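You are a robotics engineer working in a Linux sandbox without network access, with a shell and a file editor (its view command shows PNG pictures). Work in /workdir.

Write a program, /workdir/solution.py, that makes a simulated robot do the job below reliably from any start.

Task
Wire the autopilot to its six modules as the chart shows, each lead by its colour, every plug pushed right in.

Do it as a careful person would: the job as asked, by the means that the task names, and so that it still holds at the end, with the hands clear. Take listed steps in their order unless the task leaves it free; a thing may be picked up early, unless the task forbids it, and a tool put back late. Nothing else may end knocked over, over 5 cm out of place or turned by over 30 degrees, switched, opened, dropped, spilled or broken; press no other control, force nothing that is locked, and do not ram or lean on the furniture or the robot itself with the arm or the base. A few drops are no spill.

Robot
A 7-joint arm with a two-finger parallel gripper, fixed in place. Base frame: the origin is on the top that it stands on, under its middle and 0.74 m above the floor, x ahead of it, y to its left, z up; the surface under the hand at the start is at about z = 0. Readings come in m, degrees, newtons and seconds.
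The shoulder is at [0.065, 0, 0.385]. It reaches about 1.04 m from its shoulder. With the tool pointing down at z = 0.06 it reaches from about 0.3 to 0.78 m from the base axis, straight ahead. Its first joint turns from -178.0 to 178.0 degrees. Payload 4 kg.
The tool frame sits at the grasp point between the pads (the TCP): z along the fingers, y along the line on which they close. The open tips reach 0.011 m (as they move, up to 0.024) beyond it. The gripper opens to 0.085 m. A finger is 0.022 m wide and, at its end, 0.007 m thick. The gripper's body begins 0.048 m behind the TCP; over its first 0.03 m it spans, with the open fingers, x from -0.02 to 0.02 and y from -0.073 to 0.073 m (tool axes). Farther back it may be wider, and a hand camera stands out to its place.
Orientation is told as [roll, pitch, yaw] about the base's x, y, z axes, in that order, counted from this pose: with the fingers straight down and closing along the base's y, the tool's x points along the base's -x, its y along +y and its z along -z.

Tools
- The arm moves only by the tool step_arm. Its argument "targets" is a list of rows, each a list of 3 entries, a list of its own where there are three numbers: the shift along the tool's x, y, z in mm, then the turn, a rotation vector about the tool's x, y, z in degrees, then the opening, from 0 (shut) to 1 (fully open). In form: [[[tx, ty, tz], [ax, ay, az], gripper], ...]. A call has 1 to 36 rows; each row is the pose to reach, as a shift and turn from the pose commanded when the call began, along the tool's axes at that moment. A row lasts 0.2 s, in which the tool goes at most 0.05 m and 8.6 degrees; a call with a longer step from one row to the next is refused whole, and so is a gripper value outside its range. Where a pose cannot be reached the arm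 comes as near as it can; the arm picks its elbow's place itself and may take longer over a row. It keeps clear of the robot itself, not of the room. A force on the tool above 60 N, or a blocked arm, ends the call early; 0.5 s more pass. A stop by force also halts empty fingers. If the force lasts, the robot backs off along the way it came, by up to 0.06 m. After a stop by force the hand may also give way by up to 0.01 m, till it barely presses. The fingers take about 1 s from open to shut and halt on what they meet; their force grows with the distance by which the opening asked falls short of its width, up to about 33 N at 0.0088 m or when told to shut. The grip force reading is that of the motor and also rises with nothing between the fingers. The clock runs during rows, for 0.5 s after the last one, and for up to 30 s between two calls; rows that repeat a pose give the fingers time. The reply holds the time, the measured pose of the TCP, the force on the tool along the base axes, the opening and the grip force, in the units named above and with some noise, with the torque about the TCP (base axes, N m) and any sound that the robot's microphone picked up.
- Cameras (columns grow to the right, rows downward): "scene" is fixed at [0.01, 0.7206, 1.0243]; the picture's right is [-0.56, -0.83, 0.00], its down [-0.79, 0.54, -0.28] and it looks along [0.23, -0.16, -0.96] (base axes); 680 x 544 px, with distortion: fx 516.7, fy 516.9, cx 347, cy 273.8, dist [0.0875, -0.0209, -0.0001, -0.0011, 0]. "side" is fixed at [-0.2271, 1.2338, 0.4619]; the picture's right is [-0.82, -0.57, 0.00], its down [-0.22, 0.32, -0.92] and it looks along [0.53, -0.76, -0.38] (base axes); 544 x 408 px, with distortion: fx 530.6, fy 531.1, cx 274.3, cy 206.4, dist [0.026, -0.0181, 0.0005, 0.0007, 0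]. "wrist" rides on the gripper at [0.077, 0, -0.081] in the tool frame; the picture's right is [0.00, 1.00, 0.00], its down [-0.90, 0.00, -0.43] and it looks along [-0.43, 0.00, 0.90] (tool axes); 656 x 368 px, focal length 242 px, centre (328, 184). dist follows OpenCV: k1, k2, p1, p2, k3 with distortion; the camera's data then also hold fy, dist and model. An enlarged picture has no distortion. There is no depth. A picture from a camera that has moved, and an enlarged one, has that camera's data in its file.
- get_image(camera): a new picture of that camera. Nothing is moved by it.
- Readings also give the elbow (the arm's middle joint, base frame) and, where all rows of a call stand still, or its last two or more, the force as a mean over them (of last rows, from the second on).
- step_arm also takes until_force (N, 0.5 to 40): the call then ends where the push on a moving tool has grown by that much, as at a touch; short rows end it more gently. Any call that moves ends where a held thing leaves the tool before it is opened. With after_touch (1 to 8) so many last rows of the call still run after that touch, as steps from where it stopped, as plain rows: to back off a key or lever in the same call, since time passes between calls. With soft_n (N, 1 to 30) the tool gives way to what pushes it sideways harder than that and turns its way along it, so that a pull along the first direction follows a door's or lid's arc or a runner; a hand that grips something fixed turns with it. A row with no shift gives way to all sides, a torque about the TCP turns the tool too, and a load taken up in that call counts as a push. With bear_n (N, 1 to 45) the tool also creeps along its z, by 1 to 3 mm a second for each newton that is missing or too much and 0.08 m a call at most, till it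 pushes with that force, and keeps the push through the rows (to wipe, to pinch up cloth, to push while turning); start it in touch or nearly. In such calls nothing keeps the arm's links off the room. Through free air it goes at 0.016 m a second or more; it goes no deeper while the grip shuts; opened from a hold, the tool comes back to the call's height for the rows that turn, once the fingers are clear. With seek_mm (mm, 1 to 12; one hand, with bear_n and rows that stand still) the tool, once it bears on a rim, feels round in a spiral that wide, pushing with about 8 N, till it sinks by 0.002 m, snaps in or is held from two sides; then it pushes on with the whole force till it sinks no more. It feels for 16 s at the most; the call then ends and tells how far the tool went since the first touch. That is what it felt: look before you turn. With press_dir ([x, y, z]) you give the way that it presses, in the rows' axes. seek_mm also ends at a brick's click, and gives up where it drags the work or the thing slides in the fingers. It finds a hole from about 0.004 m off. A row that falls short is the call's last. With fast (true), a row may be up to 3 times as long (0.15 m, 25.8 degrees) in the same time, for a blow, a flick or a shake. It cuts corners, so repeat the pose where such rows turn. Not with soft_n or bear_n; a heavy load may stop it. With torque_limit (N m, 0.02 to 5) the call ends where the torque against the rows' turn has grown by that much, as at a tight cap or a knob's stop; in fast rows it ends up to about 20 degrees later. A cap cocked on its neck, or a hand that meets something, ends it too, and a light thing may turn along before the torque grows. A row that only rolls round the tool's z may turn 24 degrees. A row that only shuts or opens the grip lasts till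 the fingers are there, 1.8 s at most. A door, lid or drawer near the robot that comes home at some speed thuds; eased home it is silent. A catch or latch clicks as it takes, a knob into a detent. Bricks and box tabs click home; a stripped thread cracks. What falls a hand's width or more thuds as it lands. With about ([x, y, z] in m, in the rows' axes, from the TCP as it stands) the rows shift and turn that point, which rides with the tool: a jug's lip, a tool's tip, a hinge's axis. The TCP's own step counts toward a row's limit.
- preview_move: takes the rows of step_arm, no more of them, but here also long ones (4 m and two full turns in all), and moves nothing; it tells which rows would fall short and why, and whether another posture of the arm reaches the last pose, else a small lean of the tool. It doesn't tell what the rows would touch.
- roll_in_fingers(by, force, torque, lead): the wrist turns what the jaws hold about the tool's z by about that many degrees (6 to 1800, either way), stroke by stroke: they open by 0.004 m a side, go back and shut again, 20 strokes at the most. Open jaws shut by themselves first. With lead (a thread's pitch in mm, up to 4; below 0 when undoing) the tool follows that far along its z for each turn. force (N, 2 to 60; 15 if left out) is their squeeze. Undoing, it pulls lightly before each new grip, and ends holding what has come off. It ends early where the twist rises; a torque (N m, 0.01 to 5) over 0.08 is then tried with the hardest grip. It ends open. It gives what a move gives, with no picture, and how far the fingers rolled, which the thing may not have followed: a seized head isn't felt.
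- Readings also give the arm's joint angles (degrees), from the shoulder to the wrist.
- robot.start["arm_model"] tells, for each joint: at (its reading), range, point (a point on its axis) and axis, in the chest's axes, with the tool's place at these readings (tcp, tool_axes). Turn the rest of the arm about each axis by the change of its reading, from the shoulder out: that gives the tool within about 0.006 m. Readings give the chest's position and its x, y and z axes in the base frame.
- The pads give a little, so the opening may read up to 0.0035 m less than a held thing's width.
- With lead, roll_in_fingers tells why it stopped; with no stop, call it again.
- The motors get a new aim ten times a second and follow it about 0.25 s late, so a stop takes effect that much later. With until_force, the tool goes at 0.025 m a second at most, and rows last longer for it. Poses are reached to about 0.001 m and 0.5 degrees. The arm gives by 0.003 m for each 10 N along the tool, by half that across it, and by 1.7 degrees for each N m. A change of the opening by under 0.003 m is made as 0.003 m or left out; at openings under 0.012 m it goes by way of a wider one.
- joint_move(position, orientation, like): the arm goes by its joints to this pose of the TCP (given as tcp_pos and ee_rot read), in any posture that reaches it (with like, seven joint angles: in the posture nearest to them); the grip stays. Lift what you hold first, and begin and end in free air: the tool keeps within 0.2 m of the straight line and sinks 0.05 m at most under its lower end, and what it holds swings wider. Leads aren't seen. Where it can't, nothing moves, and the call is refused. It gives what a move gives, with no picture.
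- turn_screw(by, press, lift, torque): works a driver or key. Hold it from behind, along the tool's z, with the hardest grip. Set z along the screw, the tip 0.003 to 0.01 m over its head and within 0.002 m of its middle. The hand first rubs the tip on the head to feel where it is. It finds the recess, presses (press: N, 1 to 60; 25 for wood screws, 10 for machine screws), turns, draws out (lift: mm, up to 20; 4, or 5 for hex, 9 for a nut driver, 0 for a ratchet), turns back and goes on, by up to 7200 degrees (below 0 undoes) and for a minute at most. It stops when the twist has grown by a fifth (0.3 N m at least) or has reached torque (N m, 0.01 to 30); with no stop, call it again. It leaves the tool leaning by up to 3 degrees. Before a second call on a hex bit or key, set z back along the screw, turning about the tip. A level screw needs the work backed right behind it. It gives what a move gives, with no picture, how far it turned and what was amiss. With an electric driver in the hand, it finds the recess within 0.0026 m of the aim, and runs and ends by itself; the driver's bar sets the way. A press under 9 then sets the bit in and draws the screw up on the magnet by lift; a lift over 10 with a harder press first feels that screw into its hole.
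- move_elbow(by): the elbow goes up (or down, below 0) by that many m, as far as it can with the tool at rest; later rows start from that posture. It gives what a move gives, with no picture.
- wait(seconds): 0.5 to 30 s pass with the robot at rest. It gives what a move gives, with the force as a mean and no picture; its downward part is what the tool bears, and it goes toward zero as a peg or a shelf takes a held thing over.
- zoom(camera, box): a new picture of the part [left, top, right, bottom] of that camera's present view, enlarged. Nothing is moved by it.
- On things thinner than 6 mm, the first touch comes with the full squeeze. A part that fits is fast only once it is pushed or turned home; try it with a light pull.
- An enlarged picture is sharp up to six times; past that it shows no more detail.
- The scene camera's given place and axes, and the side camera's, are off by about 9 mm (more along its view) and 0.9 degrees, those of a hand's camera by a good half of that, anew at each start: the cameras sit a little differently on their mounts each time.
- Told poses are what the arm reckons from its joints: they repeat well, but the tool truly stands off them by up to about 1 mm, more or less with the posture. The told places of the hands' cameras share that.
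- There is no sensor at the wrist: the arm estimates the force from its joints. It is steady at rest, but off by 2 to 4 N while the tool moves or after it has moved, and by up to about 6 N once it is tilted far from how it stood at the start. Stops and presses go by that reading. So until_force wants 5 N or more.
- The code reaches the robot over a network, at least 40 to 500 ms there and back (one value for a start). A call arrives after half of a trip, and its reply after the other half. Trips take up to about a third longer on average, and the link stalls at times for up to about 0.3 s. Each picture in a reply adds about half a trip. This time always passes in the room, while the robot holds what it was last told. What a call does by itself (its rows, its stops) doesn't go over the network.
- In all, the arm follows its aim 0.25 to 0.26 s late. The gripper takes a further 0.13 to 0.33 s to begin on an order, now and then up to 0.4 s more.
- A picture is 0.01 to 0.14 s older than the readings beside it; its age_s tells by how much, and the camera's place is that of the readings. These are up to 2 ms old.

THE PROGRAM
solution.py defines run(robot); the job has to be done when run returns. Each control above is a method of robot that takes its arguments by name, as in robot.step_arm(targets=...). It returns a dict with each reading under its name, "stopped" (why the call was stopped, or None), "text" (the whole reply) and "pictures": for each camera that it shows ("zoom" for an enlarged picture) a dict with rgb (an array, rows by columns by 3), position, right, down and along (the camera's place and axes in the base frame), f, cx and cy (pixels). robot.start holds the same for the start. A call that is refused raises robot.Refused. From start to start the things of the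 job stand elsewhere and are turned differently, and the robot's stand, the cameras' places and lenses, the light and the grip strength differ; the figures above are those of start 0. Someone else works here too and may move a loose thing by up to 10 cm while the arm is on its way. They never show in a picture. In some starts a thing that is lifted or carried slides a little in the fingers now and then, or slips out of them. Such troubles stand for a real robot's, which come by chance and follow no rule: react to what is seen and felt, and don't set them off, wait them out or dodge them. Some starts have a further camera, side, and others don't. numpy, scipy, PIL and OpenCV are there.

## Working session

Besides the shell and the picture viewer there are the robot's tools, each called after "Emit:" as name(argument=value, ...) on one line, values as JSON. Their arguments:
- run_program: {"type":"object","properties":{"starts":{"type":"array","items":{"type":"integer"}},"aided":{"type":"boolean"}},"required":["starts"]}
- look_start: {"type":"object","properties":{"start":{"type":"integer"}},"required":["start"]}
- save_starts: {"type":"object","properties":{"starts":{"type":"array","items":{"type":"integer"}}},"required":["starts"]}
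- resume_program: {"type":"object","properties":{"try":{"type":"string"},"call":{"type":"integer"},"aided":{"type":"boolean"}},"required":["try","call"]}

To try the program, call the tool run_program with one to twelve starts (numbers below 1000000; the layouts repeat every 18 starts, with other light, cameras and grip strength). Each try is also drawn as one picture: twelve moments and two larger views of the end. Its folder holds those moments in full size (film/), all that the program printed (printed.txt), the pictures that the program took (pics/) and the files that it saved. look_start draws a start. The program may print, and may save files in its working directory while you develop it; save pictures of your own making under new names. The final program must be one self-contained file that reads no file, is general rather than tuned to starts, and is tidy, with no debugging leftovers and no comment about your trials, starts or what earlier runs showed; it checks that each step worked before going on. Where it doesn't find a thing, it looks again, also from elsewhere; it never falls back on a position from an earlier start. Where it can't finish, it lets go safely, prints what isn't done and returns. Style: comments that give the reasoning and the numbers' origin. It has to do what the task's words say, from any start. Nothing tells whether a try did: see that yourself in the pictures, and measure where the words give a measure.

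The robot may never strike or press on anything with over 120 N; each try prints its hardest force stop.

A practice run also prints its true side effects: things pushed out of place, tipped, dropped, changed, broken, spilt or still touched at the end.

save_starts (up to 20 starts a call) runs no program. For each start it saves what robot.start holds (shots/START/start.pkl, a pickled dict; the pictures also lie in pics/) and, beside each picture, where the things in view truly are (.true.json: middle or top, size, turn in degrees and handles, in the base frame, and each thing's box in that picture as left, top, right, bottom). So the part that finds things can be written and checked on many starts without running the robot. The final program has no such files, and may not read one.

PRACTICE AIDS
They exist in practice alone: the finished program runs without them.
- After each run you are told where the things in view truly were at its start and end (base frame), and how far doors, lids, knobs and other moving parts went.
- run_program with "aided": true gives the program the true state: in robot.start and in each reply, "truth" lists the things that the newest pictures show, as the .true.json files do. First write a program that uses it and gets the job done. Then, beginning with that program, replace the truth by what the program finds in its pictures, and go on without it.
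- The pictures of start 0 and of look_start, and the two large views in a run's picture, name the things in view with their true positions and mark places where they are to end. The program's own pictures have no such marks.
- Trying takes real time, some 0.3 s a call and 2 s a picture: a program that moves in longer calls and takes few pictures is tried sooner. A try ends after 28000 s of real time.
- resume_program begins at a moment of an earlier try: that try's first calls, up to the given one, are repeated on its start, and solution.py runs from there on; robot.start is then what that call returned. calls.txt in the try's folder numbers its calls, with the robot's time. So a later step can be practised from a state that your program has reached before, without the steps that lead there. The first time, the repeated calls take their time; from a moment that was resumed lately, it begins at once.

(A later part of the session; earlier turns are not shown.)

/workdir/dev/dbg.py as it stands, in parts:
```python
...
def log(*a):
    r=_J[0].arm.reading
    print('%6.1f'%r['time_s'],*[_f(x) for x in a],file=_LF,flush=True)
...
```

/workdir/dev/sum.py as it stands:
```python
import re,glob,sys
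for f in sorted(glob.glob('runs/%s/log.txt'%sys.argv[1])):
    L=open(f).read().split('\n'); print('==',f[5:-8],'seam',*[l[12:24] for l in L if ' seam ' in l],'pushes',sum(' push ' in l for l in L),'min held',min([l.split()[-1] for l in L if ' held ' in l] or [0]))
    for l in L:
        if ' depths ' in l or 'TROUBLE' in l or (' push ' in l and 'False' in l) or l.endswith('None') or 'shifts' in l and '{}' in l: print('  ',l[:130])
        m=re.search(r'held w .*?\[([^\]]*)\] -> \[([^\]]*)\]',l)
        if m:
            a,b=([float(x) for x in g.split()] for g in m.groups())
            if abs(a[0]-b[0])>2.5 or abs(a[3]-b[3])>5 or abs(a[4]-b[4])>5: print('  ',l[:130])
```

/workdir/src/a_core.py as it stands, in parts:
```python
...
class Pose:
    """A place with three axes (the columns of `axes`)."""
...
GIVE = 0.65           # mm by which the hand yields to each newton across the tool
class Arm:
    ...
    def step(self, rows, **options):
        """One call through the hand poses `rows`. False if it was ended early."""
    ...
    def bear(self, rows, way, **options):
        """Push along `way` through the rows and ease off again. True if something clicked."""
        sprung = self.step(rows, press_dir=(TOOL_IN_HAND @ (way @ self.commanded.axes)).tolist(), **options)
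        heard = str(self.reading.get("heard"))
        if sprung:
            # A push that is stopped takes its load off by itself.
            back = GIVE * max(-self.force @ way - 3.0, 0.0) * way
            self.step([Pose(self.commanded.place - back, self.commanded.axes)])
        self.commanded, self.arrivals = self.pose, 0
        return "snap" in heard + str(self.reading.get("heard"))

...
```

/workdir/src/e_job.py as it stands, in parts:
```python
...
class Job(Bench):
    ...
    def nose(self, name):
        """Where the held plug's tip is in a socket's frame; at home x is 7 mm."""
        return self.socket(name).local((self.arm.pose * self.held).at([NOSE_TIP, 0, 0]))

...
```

Emit:
run_program(starts=[198,199,200,201,202,203,204,205,206])

```text
start 198: the program ran to its end; ended at 691 s after 356 calls; force stops 0; side effects: none; picture: runs/049_start198/film.png
truly, at the start (base frame, m): red signal lead middle [0.271, 0.829, 0.011]; red plug middle [0.391, 0.833, 0.014], turned 92.0 degrees; red plug middle [0.152, 0.825, 0.014], turned 92.0 degrees; yellow signal lead middle [0.291, 0.294, 0.011]; yellow plug middle [0.41, 0.299, 0.014], turned 92.0 degrees; yellow plug middle [0.171, 0.29, 0.014], turned 92.0 degrees; blue signal lead middle [0.275, 0.723, 0.011]; blue plug middle [0.395, 0.728, 0.014], turned 92.0 degrees; blue plug middle [0.156, 0.72, 0.014], turned 92.0 degrees; green signal lead middle [0.294, 0.189, 0.011]; green plug middle [0.414, 0.194, 0.014], turned 92.0 degrees; green plug middle [0.175, 0.185, 0.014], turned 92.0 degrees; white signal lead middle [0.292, 0.242, 0.011]; white plug middle [0.412, 0.247, 0.014], turned 92.0 degrees; white plug middle [0.173, 0.238, 0.014], turned 92.0 degrees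; purple signal lead middle [0.273, 0.776, 0.011]
truly, at the end (base frame, m): red signal lead middle [0.283, 0.559, 0.028]; red plug middle [0.27, 0.62, 0.031], turned -178.0 degrees; red plug middle [0.362, 0.584, 0.031], turned -88.0 degrees; yellow signal lead middle [0.304, 0.494, 0.025]; yellow plug middle [0.363, 0.555, 0.031], turned 93.0 degrees; yellow plug middle [0.333, 0.399, 0.031], turned -178.0 degrees; blue signal lead middle [0.262, 0.489, 0.023]; blue plug middle [0.223, 0.395, 0.031], turned 2.0 degrees; blue plug middle [0.363, 0.526, 0.031], turned -85.0 degrees; green signal lead middle [0.264, 0.524, 0.025]; green plug middle [0.365, 0.498, 0.031], turned 92.0 degrees; green plug middle [0.215, 0.618, 0.031], turned 2.0 degrees; white signal lead middle [0.306, 0.522, 0.026]; white plug middle [0.366, 0.469, 0.031], turned 90.0 degrees; white plug middle [0.325, 0.622, 0.031], turned 2.0 degrees; purple signal lead middle [0.285, 0.461, 0.027]
TELEM: the plug lies awkwardly, so it is laid afresh first
All twelve plugs are home.

start 199: the program ran to its end; ended at 700 s after 324 calls; force stops 0; side effects: none; picture: runs/049_start199/film.png
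truly, at the start (base frame, m): red signal lead middle [0.747, 0.33, 0.011]; red plug middle [0.832, 0.245, 0.014], turned 45.0 degrees; red plug middle [0.663, 0.414, 0.014], turned 45.0 degrees; yellow signal lead middle [0.369, -0.048, 0.011]; yellow plug middle [0.454, -0.133, 0.014], turned 45.0 degrees; yellow plug middle [0.285, 0.036, 0.014], turned 45.0 degrees; blue signal lead middle [0.673, 0.255, 0.011]; blue plug middle [0.758, 0.171, 0.014], turned 45.0 degrees; blue plug middle [0.589, 0.34, 0.014], turned 45.0 degrees; green signal lead middle [0.295, -0.123, 0.011]; green plug middle [0.38, -0.207, 0.014], turned 45.0 degrees; green plug middle [0.211, -0.038, 0.014], turned 45.0 degrees; white signal lead middle [0.332, -0.086, 0.011]; white plug middle [0.417, -0.17, 0.014], turned 45.0 degrees; white plug middle [0.248, -0.001, 0.014], turned 45.0 degrees; purple signal lead middle [0.71, 0.292, 0.011]
truly, at the end (base frame, m): red signal lead middle [0.557, 0.139, 0.028]; red plug middle [0.594, 0.189, 0.031], turned 134.0 degrees; red plug middle [0.63, 0.097, 0.031], turned -134.0 degrees; yellow signal lead middle [0.525, 0.078, 0.024]; yellow plug middle [0.61, 0.077, 0.031], turned 45.0 degrees; yellow plug middle [0.475, -0.008, 0.031], turned 135.0 degrees; blue signal lead middle [0.492, 0.106, 0.023]; blue plug middle [0.397, 0.07, 0.031], turned -44.0 degrees; blue plug middle [0.589, 0.057, 0.031], turned -135.0 degrees; green signal lead middle [0.519, 0.128, 0.025]; green plug middle [0.569, 0.036, 0.031], turned 46.0 degrees; green plug middle [0.555, 0.228, 0.031], turned -45.0 degrees; white signal lead middle [0.546, 0.094, 0.026]; white plug middle [0.548, 0.015, 0.031], turned 45.0 degrees; white plug middle [0.633,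 0.15, 0.031], turned -45.0 degrees; purple signal lead middle [0.488, 0.07, 0.027]
All twelve plugs are home.

start 200: the program ran to its end; ended at 595 s after 326 calls; force stops 0; side effects: none; picture: runs/049_start200/film.png
truly, at the start (base frame, m): red signal lead middle [0.293, 0.757, 0.011]; red plug middle [0.412, 0.759, 0.014], turned 91.0 degrees; red plug middle [0.173, 0.756, 0.014], turned 91.0 degrees; yellow signal lead middle [0.299, 0.223, 0.011]; yellow plug middle [0.418, 0.224, 0.014], turned 91.0 degrees; yellow plug middle [0.179, 0.221, 0.014], turned 91.0 degrees; blue signal lead middle [0.294, 0.652, 0.011]; blue plug middle [0.413, 0.654, 0.014], turned 91.0 degrees; blue plug middle [0.174, 0.651, 0.014], turned 91.0 degrees; green signal lead middle [0.3, 0.117, 0.011]; green plug middle [0.42, 0.119, 0.014], turned 91.0 degrees; green plug middle [0.181, 0.116, 0.014], turned 91.0 degrees; white signal lead middle [0.299, 0.17, 0.011]; white plug middle [0.419, 0.172, 0.014], turned 91.0 degrees; white plug middle [0.18, 0.169, 0.014], turned 91.0 degrees; purple signal lead middle [0.293, 0.705, 0.011]
truly, at the end (base frame, m): red signal lead middle [0.301, 0.485, 0.028]; red plug middle [0.286, 0.549, 0.031], turned -180.0 degrees; red plug middle [0.377, 0.511, 0.031], turned -89.0 degrees; yellow signal lead middle [0.317, 0.423, 0.025]; yellow plug middle [0.377, 0.482, 0.031], turned 91.0 degrees; yellow plug middle [0.344, 0.327, 0.031], turned -179.0 degrees; blue signal lead middle [0.275, 0.418, 0.023]; blue plug middle [0.234, 0.326, 0.031], turned 2.0 degrees; blue plug middle [0.377, 0.453, 0.031], turned -88.0 degrees; green signal lead middle [0.277, 0.453, 0.025]; green plug middle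 [0.378, 0.424, 0.031], turned 91.0 degrees; green plug middle [0.231, 0.548, 0.031], turned 1.0 degrees; white signal lead middle [0.32, 0.449, 0.026]; white plug middle [0.378, 0.395, 0.031], turned 91.0 degrees; white plug middle [0.341, 0.549, 0.031], turned 0.0 degrees; purple signal lead middle [0.298, 0.39, 0.027]
All twelve plugs are home.

start 201: the program ran to its end; ended at 685 s after 358 calls; force stops 0; side effects: none; picture: runs/049_start201/film.png
truly, at the start (base frame, m): red signal lead middle [0.289, 0.762, 0.011]; red plug middle [0.408, 0.764, 0.014], turned 91.0 degrees; red plug middle [0.169, 0.761, 0.014], turned 91.0 degrees; yellow signal lead middle [0.297, 0.228, 0.011]; yellow plug middle [0.416, 0.229, 0.014], turned 91.0 degrees; yellow plug middle [0.177, 0.226, 0.014], turned 91.0 degrees; blue signal lead middle [0.29, 0.657, 0.011]; blue plug middle [0.41, 0.659, 0.014], turned 91.0 degrees; blue plug middle [0.171, 0.656, 0.014], turned 91.0 degrees; green signal lead middle [0.298, 0.122, 0.011]; green plug middle [0.418, 0.124, 0.014], turned 91.0 degrees; green plug middle [0.179, 0.121, 0.014], turned 91.0 degrees; white signal lead middle [0.297, 0.175, 0.011]; white plug middle [0.417, 0.177, 0.014], turned 91.0 degrees; white plug middle [0.178, 0.174, 0.014], turned 91.0 degrees; purple signal lead middle [0.29, 0.71, 0.011]
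truly, at the end (base frame, m): red signal lead middle [0.293, 0.493, 0.027]; red plug middle [0.283, 0.554, 0.031], turned 179.0 degrees; red plug middle [0.375, 0.516, 0.031], turned -88.0 degrees; yellow signal lead middle [0.315, 0.428, 0.025]; yellow plug middle [0.375, 0.487, 0.031], turned 91.0 degrees; yellow plug middle [0.342, 0.332, 0.031], turned -179.0 degrees; blue signal lead middle [0.273, 0.424, 0.023]; blue plug middle [0.232, 0.331, 0.031], turned 1.0 degrees; blue plug middle [0.375, 0.458, 0.031], turned -89.0 degrees; green signal lead middle [0.275, 0.458, 0.025]; green plug middle [0.376, 0.429, 0.031], turned 91.0 degrees; green plug middle [0.229, 0.554, 0.031], turned 1.0 degrees; white signal lead middle [0.317, 0.454, 0.025]; white plug middle [0.339, 0.555, 0.031], turned -179.0 degrees; white plug middle [0.376, 0.401, 0.031], turned -91.0 degrees; purple signal lead middle [0.296, 0.396, 0.028]
GPS port: the plug has slid in the fingers
All twelve plugs are home.

start 202: the program ran to its end; ended at 663 s after 336 calls; force stops 0; side effects: none; picture: runs/049_start202/film.png
truly, at the start (base frame, m): red signal lead middle [0.3, 0.72, 0.011]; red plug middle [0.419, 0.72, 0.014], turned 90.0 degrees; red plug middle [0.18, 0.72, 0.014], turned 90.0 degrees; yellow signal lead middle [0.3, 0.185, 0.011]; yellow plug middle [0.419, 0.185, 0.014], turned 90.0 degrees; yellow plug middle [0.18, 0.185, 0.014], turned 90.0 degrees; blue signal lead middle [0.3, 0.615, 0.011]; blue plug middle [0.419, 0.615, 0.014], turned 90.0 degrees; blue plug middle [0.18, 0.615, 0.014], turned 90.0 degrees; green signal lead middle [0.3, 0.08, 0.011]; green plug middle [0.419, 0.08, 0.014], turned 90.0 degrees; green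 plug middle [0.18, 0.08, 0.014], turned 90.0 degrees; white signal lead middle [0.3, 0.133, 0.011]; white plug middle [0.419, 0.133, 0.014], turned 90.0 degrees; white plug middle [0.18, 0.133, 0.014], turned 90.0 degrees; purple signal lead middle [0.3, 0.667, 0.011]
truly, at the end (base frame, m): red signal lead middle [0.302, 0.45, 0.027]; red plug middle [0.291, 0.512, 0.031], turned 180.0 degrees; red plug middle [0.381, 0.473, 0.031], turned -89.0 degrees; yellow signal lead middle [0.32, 0.385, 0.024]; yellow plug middle [0.381, 0.443, 0.031], turned 92.0 degrees; yellow plug middle [0.346, 0.289, 0.031], turned -178.0 degrees; blue signal lead middle [0.278, 0.381, 0.023]; blue plug middle [0.381, 0.415, 0.031], turned 90.0 degrees; blue plug middle [0.236, 0.289, 0.031], turned -179.0 degrees; green signal lead middle [0.281, 0.416, 0.025]; green plug middle [0.381, 0.386, 0.031], turned 90.0 degrees; green plug middle [0.236, 0.512, 0.031], turned 0.0 degrees; white signal lead middle [0.325, 0.411, 0.026]; white plug middle [0.381, 0.357, 0.031], turned 89.0 degrees; white plug middle [0.346, 0.512, 0.031], turned 0.0 degrees; purple signal lead middle [0.301, 0.352, 0.026]
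All twelve plugs are home.

start 203: the program ran to its end; ended at 598 s after 327 calls; force stops 0; side effects: none; picture: runs/049_start203/film.png
truly, at the start (base frame, m): red signal lead middle [0.3, 0.77, 0.011]; red plug middle [0.419, 0.77, 0.014], turned 90.0 degrees; red plug middle [0.18, 0.77, 0.014], turned 90.0 degrees; yellow signal lead middle [0.3, 0.235, 0.011]; yellow plug middle [0.419, 0.235, 0.014], turned 90.0 degrees; yellow plug middle [0.18, 0.235, 0.014], turned 90.0 degrees; blue signal lead middle [0.3, 0.665, 0.011]; blue plug middle [0.419, 0.665, 0.014], turned 90.0 degrees; blue plug middle [0.18, 0.665, 0.014], turned 90.0 degrees; green signal lead middle [0.3, 0.13, 0.011]; green plug middle [0.419, 0.13, 0.014], turned 90.0 degrees; green plug middle [0.18, 0.13, 0.014], turned 90.0 degrees; white signal lead middle [0.3, 0.183, 0.011]; white plug middle [0.419, 0.183, 0.014], turned 90.0 degrees; white plug middle [0.18, 0.183, 0.014], turned 90.0 degrees; purple signal lead middle [0.3, 0.717, 0.011]
truly, at the end (base frame, m): red signal lead middle [0.301, 0.501, 0.027]; red plug middle [0.291, 0.562, 0.031], turned 179.0 degrees; red plug middle [0.381, 0.523, 0.031], turned -90.0 degrees; yellow signal lead middle [0.32, 0.435, 0.024]; yellow plug middle [0.381, 0.494, 0.031], turned 91.0 degrees; yellow plug middle [0.346, 0.339, 0.031], turned -179.0 degrees; blue signal lead middle [0.278, 0.432, 0.023]; blue plug middle [0.236, 0.339, 0.031], turned 0.0 degrees; blue plug middle [0.381, 0.465, 0.031], turned -90.0 degrees; green signal lead middle [0.281, 0.466, 0.025]; green plug middle [0.381, 0.436, 0.031], turned 90.0 degrees; green plug middle [0.236, 0.562, 0.031], turned 0.0 degrees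; white signal lead middle [0.324, 0.461, 0.026]; white plug middle [0.381, 0.407, 0.031], turned 89.0 degrees; white plug middle [0.346, 0.562, 0.031], turned -1.0 degrees; purple signal lead middle [0.3, 0.403, 0.027]
All twelve plugs are home.

start 204: the program ran to its end; ended at 651 s after 351 calls; force stops 0; side effects: none; picture: runs/049_start204/film.png
truly, at the start (base frame, m): red signal lead middle [0.749, 0.338, 0.011]; red plug middle [0.831, 0.251, 0.014], turned 43.0 degrees; red plug middle [0.667, 0.425, 0.014], turned 43.0 degrees; yellow signal lead middle [0.358, -0.027, 0.011]; yellow plug middle [0.44, -0.115, 0.014], turned 43.0 degrees; yellow plug middle [0.277, 0.06, 0.014], turned 43.0 degrees; blue signal lead middle [0.672, 0.266, 0.011]; blue plug middle [0.754, 0.179, 0.014], turned 43.0 degrees; blue plug middle [0.591, 0.354, 0.014], turned 43.0 degrees; green signal lead middle [0.281, -0.099, 0.011]; green plug middle [0.363, -0.186, 0.014], turned 43.0 degrees; green plug middle [0.2, -0.012, 0.014], turned 43.0 degrees; white signal lead middle [0.32, -0.063, 0.011]; white plug middle [0.402, -0.15, 0.014], turned 43.0 degrees; white plug middle [0.239, 0.024, 0.014], turned 43.0 degrees; purple signal lead middle [0.71, 0.302, 0.011]
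truly, at the end (base frame, m): red signal lead middle [0.553, 0.155, 0.027]; red plug middle [0.591, 0.204, 0.031], turned 132.0 degrees; red plug middle [0.624, 0.111, 0.031], turned -137.0 degrees; yellow signal lead middle [0.518, 0.095, 0.024]; yellow plug middle [0.602, 0.091, 0.031], turned 44.0 degrees; yellow plug middle [0.466, 0.011, 0.031], turned 133.0 degrees; blue signal lead middle [0.486, 0.124, 0.023]; blue plug middle [0.581, 0.071, 0.031], turned 45.0 degrees; blue plug middle [0.39, 0.092, 0.031], turned 135.0 degrees; green signal lead middle [0.514, 0.145, 0.025]; green plug middle [0.56, 0.052, 0.031], turned 43.0 degrees; green plug middle [0.553, 0.244, 0.031], turned -47.0 degrees; white signal lead middle [0.54, 0.111, 0.026]; white plug middle [0.539, 0.032, 0.031], turned 42.0 degrees; white plug middle [0.628, 0.163, 0.031], turned -47.0 degrees; purple signal lead middle [0.48, 0.088, 0.027]
All twelve plugs are home.

start 205: the program ran to its end; ended at 595 s after 324 calls; force stops 0; side effects: none; picture: runs/049_start205/film.png
truly, at the start (base frame, m): red signal lead middle [0.291, 0.774, 0.011]; red plug middle [0.41, 0.774, 0.014], turned 90.0 degrees; red plug middle [0.171, 0.775, 0.014], turned 90.0 degrees; yellow signal lead middle [0.288, 0.239, 0.011]; yellow plug middle [0.408, 0.239, 0.014], turned 90.0 degrees; yellow plug middle [0.169, 0.24, 0.014], turned 90.0 degrees; blue signal lead middle [0.29, 0.669, 0.011]; blue plug middle [0.41, 0.669, 0.014], turned 90.0 degrees; blue plug middle [0.171, 0.67, 0.014], turned 90.0 degrees; green signal lead middle [0.288, 0.134, 0.011]; green plug middle [0.407, 0.134, 0.014], turned 90.0 degrees; green plug middle [0.168, 0.135, 0.014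], turned 90.0 degrees; white signal lead middle [0.288, 0.187, 0.011]; white plug middle [0.408, 0.187, 0.014], turned 90.0 degrees; white plug middle [0.169, 0.188, 0.014], turned 90.0 degrees; purple signal lead middle [0.29, 0.721, 0.011]
truly, at the end (base frame, m): red signal lead middle [0.297, 0.499, 0.028]; red plug middle [0.281, 0.565, 0.031], turned 180.0 degrees; red plug middle [0.371, 0.526, 0.031], turned -90.0 degrees; yellow signal lead middle [0.31, 0.438, 0.024]; yellow plug middle [0.371, 0.497, 0.031], turned 91.0 degrees; yellow plug middle [0.336, 0.342, 0.031], turned -180.0 degrees; blue signal lead middle [0.268, 0.435, 0.023]; blue plug middle [0.226, 0.342, 0.031], turned 0.0 degrees; blue plug middle [0.371, 0.468, 0.031], turned -89.0 degrees; green signal lead middle [0.271, 0.469, 0.025]; green plug middle [0.371, 0.439, 0.031], turned 91.0 degrees; green plug middle [0.226, 0.565, 0.031], turned 0.0 degrees; white signal lead middle [0.313, 0.465, 0.025]; white plug middle [0.371, 0.41, 0.031], turned 88.0 degrees; white plug middle [0.336, 0.565, 0.031], turned -1.0 degrees; purple signal lead middle [0.29, 0.406, 0.027]
All twelve plugs are home.

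start 206: the program ran to its end; ended at 639 s after 326 calls; force stops 0; side effects: none; picture: runs/049_start206/film.png
truly, at the start (base frame, m): red signal lead middle [0.305, 0.041, 0.011]; red plug middle [0.389, 0.126, 0.014], turned 135.0 degrees; red plug middle [0.22, -0.043, 0.014], turned 135.0 degrees; yellow signal lead middle [0.683, -0.337, 0.011]; yellow plug middle [0.767, -0.253, 0.014], turned 135.0 degrees; yellow plug middle [0.598, -0.422, 0.014], turned 135.0 degrees; blue signal lead middle [0.379, -0.033, 0.011]; blue plug middle [0.464, 0.052, 0.014], turned 135.0 degrees; blue plug middle [0.294, -0.117, 0.014], turned 135.0 degrees; green signal lead middle [0.757, -0.412, 0.011]; green plug middle [0.842, -0.327, 0.014], turned 135.0 degrees; green plug middle [0.672, -0.496, 0.014], turned 135.0 degrees; white signal lead middle [0.72, -0.374, 0.011]; white plug middle [0.804, -0.29, 0.014], turned 135.0 degrees; white plug middle [0.635, -0.458, 0.014], turned 135.0 degrees; purple signal lead middle [0.342, 0.004, 0.011]
truly, at the end (base frame, m): red signal lead middle [0.495, -0.149, 0.029]; red plug middle [0.538, -0.076, 0.031], turned 135.0 degrees; red plug middle [0.446, -0.113, 0.031], turned 45.0 degrees; yellow signal lead middle [0.557, -0.181, 0.025]; yellow plug middle [0.643, -0.231, 0.031], turned 45.0 degrees; yellow plug middle [0.558, -0.097, 0.031], turned -45.0 degrees; blue signal lead middle [0.529, -0.215, 0.023]; blue plug middle [0.578, -0.118, 0.031], turned 136.0 degrees; blue plug middle [0.564, -0.31, 0.031], turned -135.0 degrees; green signal lead middle [0.508, -0.188, 0.025]; green plug middle [0.407, -0.152, 0.031], turned -135.0 degrees; green plug middle [0.599, -0.138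, 0.031], turned -44.0 degrees; white signal lead middle [0.542, -0.162, 0.025]; white plug middle [0.485, -0.074, 0.031], turned -135.0 degrees; white plug middle [0.619, -0.158, 0.031], turned -46.0 degrees; purple signal lead middle [0.565, -0.217, 0.027]
All twelve plugs are home.
```

```bash
cd /workdir; python3 dev/sum.py '049_*'
```

```text
== 049_start198 seam [ 0.3 -0. ]  pushes 12 min held 0.43
    512.4 TROUBLE TELEM the plug lies awkwardly, so it is laid afresh first
    684.9 depths [0.71, 0.84, 0.24, 0.19, 1.03, -0.51, 0.62, 0.60, 0.99, 0.69, 0.48, 0.31] 12
== 049_start199 seam [-0.1  0. ]  pushes 12 min held 0.41
    694.6 depths [0.42, 0.33, 1.24, 0.01, 1.28, -0.00, 0.77, 1.37, 1.12, 0.22, 0.26, 0.06] 12
== 049_start200 seam [0. 0.] [-4. pushes 12 min held 0.39
    590.4 depths [2.48, 1.91, 1.77, 0.64, 0.33, 0.09, 0.13, 1.03, 0.73, 0.38, 0.32, 0.04] 12
== 049_start201 seam [-0.7  0. ]  pushes 13 min held 0.36
    164.1 push I2C seek -4.50 False [ 4.5  0.9  1.1 -3.3 -2.9  0.6] [-2.3  3.9 -7.8] 14.00
    320.5 held w 14.00 [  4.7   0.  -20.2   0.1  -0.    0. ] -> [  1.2  -0.  -20.2   1.6  -0.    0. ] 0.45
    320.5 TROUBLE GPS port the plug has slid in the fingers
    680.2 depths [0.34, 0.72, 0.99, -0.61, 0.08, 0.03, 0.61, 1.66, 1.42, 0.32, -0.04, 0.58] 12
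== 049_start202 seam [0.3 0. ] [- pushes 15 min held 0.34
    105.2 push CAMERA seek -4.50 False [ 3.5 -0.5 -1.2 -1.3 -2.  -1.2] [-6.8 -1.3  1.4] 13.90
    200.1 push RANGE seek -4.50 False [ 4.5  0.2  1.  -1.2 -3.  -1.2] [ -1.7 -10.1  -9.2] 13.90
    264.1 push RC IN seek -4.50 False [ 0.2 -0.4  0.5 -0.8 -3.6  1.1] [-6.5 -0.2  1.6] 13.90
    658.2 depths [0.70, 0.56, 1.98, -0.03, 0.05, 0.37, 0.06, 0.75, 0.16, 0.71, 0.25, -0.11] 12
== 049_start203 seam [-0.2  0. ]  pushes 13 min held 0.34
    325.8 held w 14.00 [  5.9   0.  -19.3  -0.   -0.4   0. ] -> [  9.7   0.  -19.3  -0.   -0.4   0. ] 0.34
    347.3 push GPS seek -4.50 False [ 8.3 -0.2  1.3  1.7 -2.2 -0.2] [-5.   1.9 -9.6] 14.00
    593.8 depths [1.02, 0.66, 0.41, 0.40, 0.02, 0.04, 0.79, 1.12, 0.31, 0.67, 0.53, 0.22] 12
== 049_start204 seam [ 1.2 -0. ]  pushes 21 min held 0.38
     28.4 chart [192.   38.  -27.8   0.    0.    1. ] None
    178.9 push RANGE seek -4.50 False [ 3.7  0.5  0.1  0.1 -3.3 -0.3] [ -2.  -12.5   2.3] 14.00
    182.4 push RANGE rock -2.50 False [ 4.   0.7  0.1 -0.1 -2.3  0.1] [ -2.8 -12.1   2.1] 14.00
    185.9 push RANGE rock -5.50 False [ 4.3  0.8  0.2 -0.1 -5.4  0.1] [ -2.1 -12.2   2.6] 14.00
    189.5 push RANGE rock 1.50 False [ 4.7  1.1 -0.2 -0.1  1.3 -0. ] [ -1.1 -12.5   1.8] 14.00
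    193.2 push RANGE rock -8.50 False [ 5.   0.9 -0.5  0.1 -8.1 -0.3] [ -0.6 -12.    0.5] 14.00
    219.2 push RANGE seek -7.00 False [ 4.3  0.3 -1.1 -1.2 -3.8 -0.8] [ -0.6 -12.8  -5.5] 14.00
    222.7 push RANGE rock -2.50 False [ 4.7  0.9 -1.  -0.1 -2.1 -0.2] [ -4.2 -11.3  -4.3] 14.00
    226.3 push RANGE rock -5.50 False [ 4.9  0.9 -0.9  0.1 -5.9  0.1] [ -0.5 -10.6  -6.2] 14.00
    317.6 push RECEIVER seek -4.50 False [ 4.3  0.5  3.  -0.7 -3.3  0.2] [-2.4 -1.4  1.9] 14.00
    646.9 depths [-0.44, 0.03, 0.75, -0.21, -0.60, -0.84, -0.62, 0.20, 0.08, -0.58, -0.11, -0.03] 12
== 049_start205 seam [0. 0.] [-1. pushes 12 min held 0.41
    589.7 depths [0.95, 0.92, 0.79, 0.51, -0.17, 0.03, 0.93, 0.95, 0.94, 0.16, 0.83, 0.11] 12
== 049_start206 seam [-0.1  0. ]  pushes 12 min held 0.43
    628.6 depths [0.27, 0.25, 1.18, 0.18, 0.10, -0.18, -0.15, 1.15, -0.02, 0.47, 0.33, 0.34] 12
```

View /workdir/runs/049_start201/film.png

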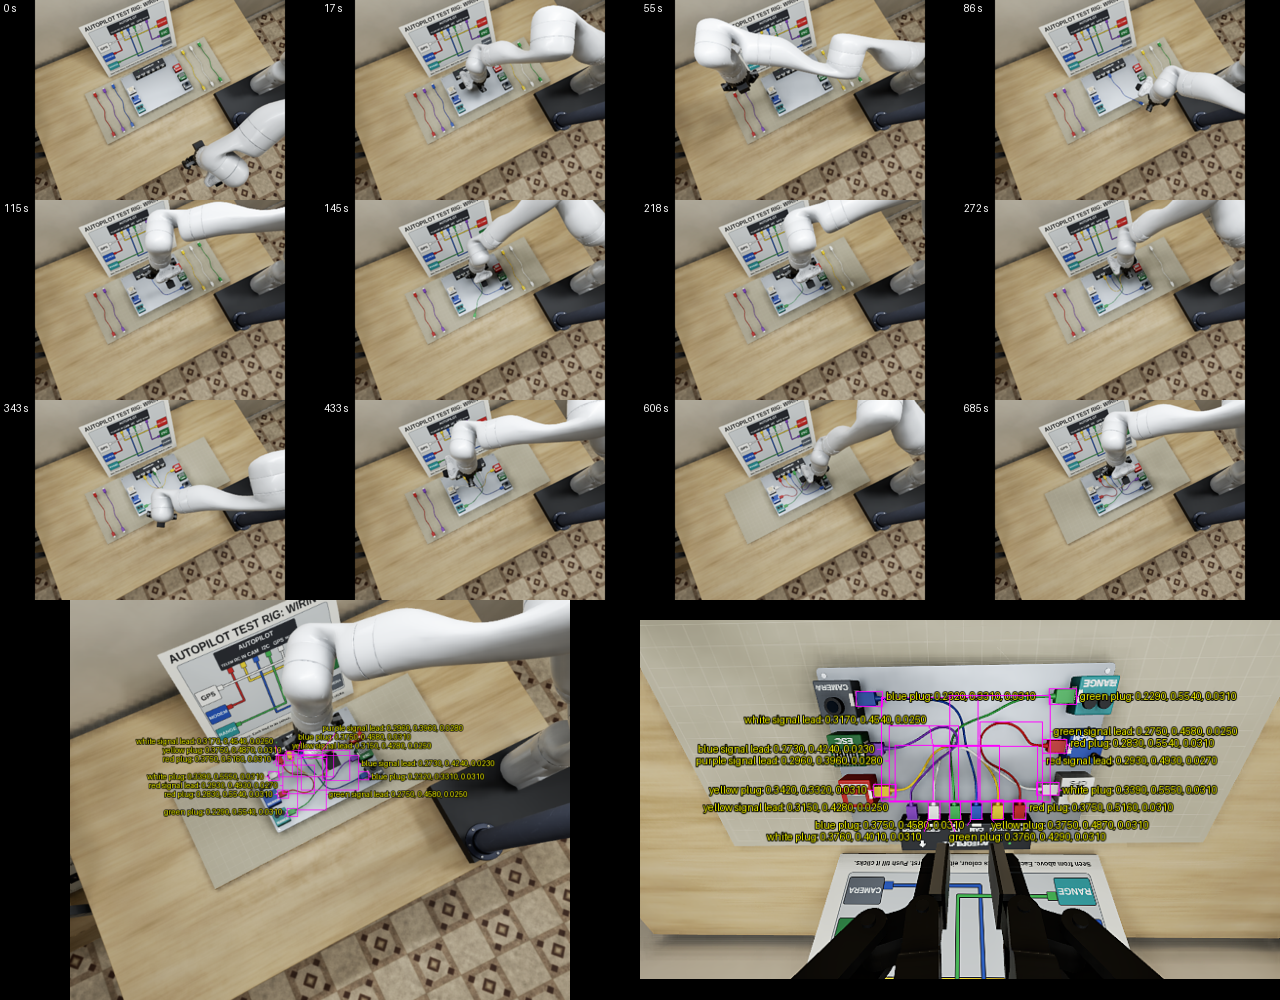

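```bash
cd /workdir && awk '$1>150 && $1<235' runs/049_start204/log.txt | grep -v "spot\|likeness" | cut -c1-170; awk '$1>160 && $1<232' runs/049_start204/moves.txt | cut -c1-330;  grep "seam\| rig " runs/049_start204/log.txt
```

```text
 154.8 grip 14.00 lean 7.18 [  4.7   0.6 -20.4   0.1  -0.1  -0.1] [ 0.5 -0.5  1.5]
 158.0 held w 14.00 [  4.7   0.  -20.4   0.1  -0.1   0. ] -> [  4.5  -0.  -20.4   0.1   2.9   0. ] 0.60
 158.0    shifts RANGE {RANGE:[-0.9 -1.9]}
 178.9 push RANGE seek -4.50 False [ 3.7  0.5  0.1  0.1 -3.3 -0.3] [ -2.  -12.5   2.3] 14.00
 182.4 push RANGE rock -2.50 False [ 4.   0.7  0.1 -0.1 -2.3  0.1] [ -2.8 -12.1   2.1] 14.00
 185.9 push RANGE rock -5.50 False [ 4.3  0.8  0.2 -0.1 -5.4  0.1] [ -2.1 -12.2   2.6] 14.00
 189.5 push RANGE rock 1.50 False [ 4.7  1.1 -0.2 -0.1  1.3 -0. ] [ -1.1 -12.5   1.8] 14.00
 193.2 push RANGE rock -8.50 False [ 5.   0.9 -0.5  0.1 -8.1 -0.3] [ -0.6 -12.    0.5] 14.00
 198.1 held w 14.00 [  4.5  -0.  -20.4   0.    0.    0. ] -> [  4.5  -0.  -20.4   0.    0.    0. ] 0.57
 198.1    shifts RANGE {RANGE:[1.1 0.6]}
 219.2 push RANGE seek -7.00 False [ 4.3  0.3 -1.1 -1.2 -3.8 -0.8] [ -0.6 -12.8  -5.5] 14.00
 222.7 push RANGE rock -2.50 False [ 4.7  0.9 -1.  -0.1 -2.1 -0.2] [ -4.2 -11.3  -4.3] 14.00
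 226.3 push RANGE rock -5.50 False [ 4.9  0.9 -0.9  0.1 -5.9  0.1] [ -0.5 -10.6  -6.2] 14.00
 229.8 push RANGE rock 1.50 True [ 8.1  1.4 -0.9  0.1  1.9  0.4] [ -4.1 -10.7  -2.1] 14.00
 160.7  0.9s  2 rows miss [-0.1 -0.4 -0.1] at [537.  227.9  48.6] h 42.9 t 4.4 F [-0.6 -2.3  1.6] w 14.0 q [  43   58   30   95  -48   36 -123]  
 178.1 17.4s  3 rows miss [4.9 5.5 0.7] at [542.  233.7  49.4] h 42.5 t 3.0 F [-6.4 -6.1  2.1] w 14.0 q [  44   59   31   92  -46   39 -127]   the tool went since the first touch: [0.0018, 0.0032, -0.0001]
 178.9  0.8s  1 rows miss [7.6 8.  0.6] at [541.9 233.6  49.3] h 42.6 t 3.3 F [  7.  -10.5   2.3] w 14.0 q [  43   59   31   92  -46   39 -126]  
 181.6  2.7s 11 rows miss [0.3 0.6 0.3] at [542.5 234.3  49.9] h 42.9 t 1.5 F [ -3.3 -18.4   7.5] w 14.0 q [  44   60   32   90  -44   42 -129]  
 182.4  0.8s  1 rows miss [ 5.8  5.7 -0. ] at [542.3 234.1  49.6] h 43.0 t 2.3 F [  6.2 -10.8   2.1] w 14.0 q [  44   60   32   91  -45   40 -127]  
 185.2  2.8s 11 rows miss [0.4 0.4 0.4] at [541.9 233.8  48.7] h 42.9 t 4.6 F [ -3.9 -19.4   9.2] w 14.0 q [  43   58   30   94  -47   37 -124]  
 185.9  0.7s  1 rows miss [6.4 6.1 0.2] at [541.7 233.7  48.5] h 43.0 t 5.4 F [  6.8 -10.4   2.6] w 14.0 q [  42   58   29   95  -48   35 -123]  
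 188.7  2.8s 11 rows miss [ 0.3  0.5 -0.3] at [543.7 235.8  50.9] h 42.9 t 2.2 F [ -2.5 -18.1   7.8] w 14.0 q [  45   62   35   85  -42   48 -133]  
 189.5  0.8s  1 rows miss [ 5.3  5.3 -0.5] at [543.4 235.7  50.7] h 42.9 t 1.3 F [ 7.7 -9.9  1.8] w 14.0 q [  45   62   34   86  -42   47 -132]  
 192.4  2.9s 12 rows miss [0.7 0.4 0.1] at [541.7 233.9  46.9] h 42.4 t 7.3 F [ -7.2 -19.5  10.3] w 14.0 q [  41   57   27   97  -51   32 -120]  
 193.2  0.8s  1 rows miss [ 7.9  7.1 -0.1] at [541.5 233.7  46.7] h 42.6 t 8.1 F [ 7.7 -9.2  0.5] w 14.0 q [  40   57   26   98  -52   30 -119]  
 195.2  2.0s  7 rows miss [-7.6  7.5 -1.5] at [529.3 236.8  48.4] h 44.0 t 1.2 F [-0.6  0.   2. ] w 14.0 q [  44   60   32   91  -44   43 -128]  
 197.1  1.9s  7 rows miss [ 0.  -0.2  0.1] at [536.8 227.8  72.5] h 43.1 t 0.3 F [-0.4 -0.1  0.5] w 14.0 q [  46   58   35   90  -42   45 -130]  
 198.1  1.0s  2 rows miss [0.5 0.4 0.6] at [514.5 207.3  73. ] h 43.0 t 0.3 F [ 1.9 -1.4  1.5] w 14.0 q [  45   55   33   97  -43   41 -126]  
 200.1  2.0s  5 rows miss [ 0.4 -0.7  0.3] at [535.8 226.8  53. ] h 42.6 t 6.8 F [ 0.7 -1.2  1.3] w 14.0 q [  41   56   27   98  -50   32 -120]  
 201.1  1.0s  2 rows miss [ 0.3 -0.3 -0.1] at [537.2 228.6  47.6] h 42.7 t 6.7 F [-0.7 -0.5  2.3] w 14.0 q [  41   57   27   97  -50   32 -120]  
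 218.4 17.3s  3 rows miss [5.6 6.5 0.4] at [542.6 235.3  48. ] h 42.2 t 3.5 F [-5.6 -6.7  3.1] w 14.0 q [  45   59   32   92  -46   38 -127]   the tool went since the first touch: [0.0025, 0.003, 0.0009]
 219.2  0.8s  1 rows miss [8.  9.  0.3] at [542.3 235.3  47.9] h 42.2 t 4.0 F [ 8.3 -9.8 -5.5] w 14.0 q [  44   59   31   93  -47   37 -127]  
 222.0  2.8s 11 rows miss [0.2 1.  0.4] at [543.3 236.1  48.8] h 42.7 t 1.3 F [ -4.3 -17.5   1.2] w 14.0 q [  44   60   32   89  -44   43 -129]  
 222.7  0.7s  1 rows miss [5.6 6.3 0.2] at [543.  236.   48.6] h 42.7 t 2.1 F [  4.6 -11.1  -4.3] w 14.0 q [  44   60   32   90  -45   41 -128]  
 225.5  2.8s 11 rows miss [0.3 0.2 0.3] at [542.6 235.3  47.5] h 42.9 t 5.0 F [ -5.8 -17.4   0.9] w 14.0 q [  42   58   29   94  -48   36 -124]  
 226.3  0.8s  1 rows miss [ 6.4  5.8 -0. ] at [542.4 235.1  47.2] h 43.0 t 5.9 F [ 6.8 -8.1 -6.2] w 14.0 q [  42   58   28   95  -49   35 -122]  
 229.0  2.7s 11 rows miss [2.5 2.7 0.3] at [546.7 239.6  50.4] h 43.1 t 2.8 F [ -2.8 -17.    2.1] w 14.0 q [  45   63   35   83  -41   50 -134] snap 
 229.8  0.8s  1 rows miss [7.3 7.2 0.1] at [546.4 239.4  50.2] h 43.3 t 1.9 F [  4.3 -10.6  -2.1] w 14.0 q [  45   62   35   84  -42   48 -133]  
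 231.7  1.9s  1 rows miss [0. 0. 0.] at [546.4 239.4  50.2] h 43.3 t 2.0 F [ 0.1 -1.2  1.5] w 21.6 q [  45   62   35   84  -42   48 -133]  
  24.6 seam [ 1.2 -0. ] [ 2.8 -2.6 -7.3  0.2 -0.7  0.1]
  24.6 rig [514.4 119.8  30.    0.    0.  -47.1] [ 4.  -3.  -7.1  0.1 -0.7 -0.2] 30.00
```

```bash
cd /workdir && python3 - <<'EOF'
import glob,re
import numpy as np
n=0;ok=0
for f in sorted(glob.glob('runs/04[2-9]*/log.txt')+glob.glob('runs/03[5-9]*/log.txt')+glob.glob('runs/04[01]*/log.txt')):
    L=[l for l in open(f) if ' push ' in l]
    for i,l in enumerate(L):
        if ' seek ' in l:
            n+=1
            if 'True' in l: ok+=1; continue
            g=re.findall(r'\[([^\]]*)\]',l); nose=np.array(g[0].split(),float); F=np.array(g[1].split(),float)
            j=i+1; res=''
            while j<len(L) and ' rock ' in L[j]: res+='T' if 'True' in L[j] else 'f'; j+=1
            print(f[5:17],l[12:22],nose[:3],F,res)
print(n,ok)
EOF
```

```text
041_start124 MODEM seek [ 2.4 -5.9  4.5] [-2.6 -0.4  0.5] ffff
042_start142 TELEM seek [ 1.5 -0.2 -0.8] [-7.9  0.5  0.6] 
042_start144 RANGE seek [3.6 0.2 2.5] [  0.4  -5.1 -11.4] T
043_start143 GPS port s [6.9 0.5 1.8] [-8.9  1.   0.3] fT
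043_start143 RANGE seek [ 4.8  0.5 -0.2] [-5.4 -3.8 -4.7] T
043_start143 CAMERA see [ 4.5 -0.   3.2] [-4.9 11.7 -6.9] fT
044_start149 TELEM seek [ 1.1 -0.8  1. ] [-7.6  0.5 -0.4] 
044_start149 TELEM seek [2.2 0.3 0.4] [-7.9  0.4 -1.2] ffT
044_start162 GPS seek - [ 3.9  0.4 -0. ] [-3.8 -1.7 -4.6] T
047_start189 CAM seek - [ 0.5 -0.2  0.2] [-7.3 -0.3  0.8] 
047_start189 RECEIVER s [5.  0.4 4.6] [-3.9  1.3 -0.6] fT
049_start201 I2C seek - [4.5 0.9 1.1] [-2.3  3.9 -7.8] T
049_start202 CAMERA see [ 3.5 -0.5 -1.2] [-6.8 -1.3  1.4] T
049_start202 RANGE seek [4.5 0.2 1. ] [ -1.7 -10.1  -9.2] T
049_start202 RC IN seek [ 0.2 -0.4  0.5] [-6.5 -0.2  1.6] 
049_start203 GPS seek - [ 8.3 -0.2  1.3] [-5.   1.9 -9.6] T
049_start204 RANGE seek [3.7 0.5 0.1] [ -2.  -12.5   2.3] ffff
049_start204 RANGE seek [ 4.3  0.3 -1.1] [ -0.6 -12.8  -5.5] ffT
049_start204 RECEIVER s [4.3 0.5 3. ] [-2.4 -1.4  1.9] T
349 330
```

```bash
cd /workdir && cp -r src tmp/src_049 && python3 - <<'EOF'
p='src/a_core.py'; s=open(p).read()
old='''            # A push that is stopped takes its load off by itself.
            back = GIVE * max(-self.force @ way - 3.0, 0.0) * way
            self.step([Pose(self.commanded.place - back, self.commanded.axes)])
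'''
new='''            # A push that is stopped takes its load off by itself. Otherwise a search for a hole may
            # leave a sideways load too, which would jam the plug. 3 N is the reading's error.
            load = np.array(self.reading["contact_force"]) * [1, 1, 0]
            back = GIVE * load * (1.0 - 3.0 / max(np.linalg.norm(load), 3.0))
            self.step([Pose(self.commanded.place + back, self.commanded.axes)])
'''
assert old in s
open(p,'w').write(s.replace(old,new))
EOF
./build.sh
```

```text
1479 solution.py
```

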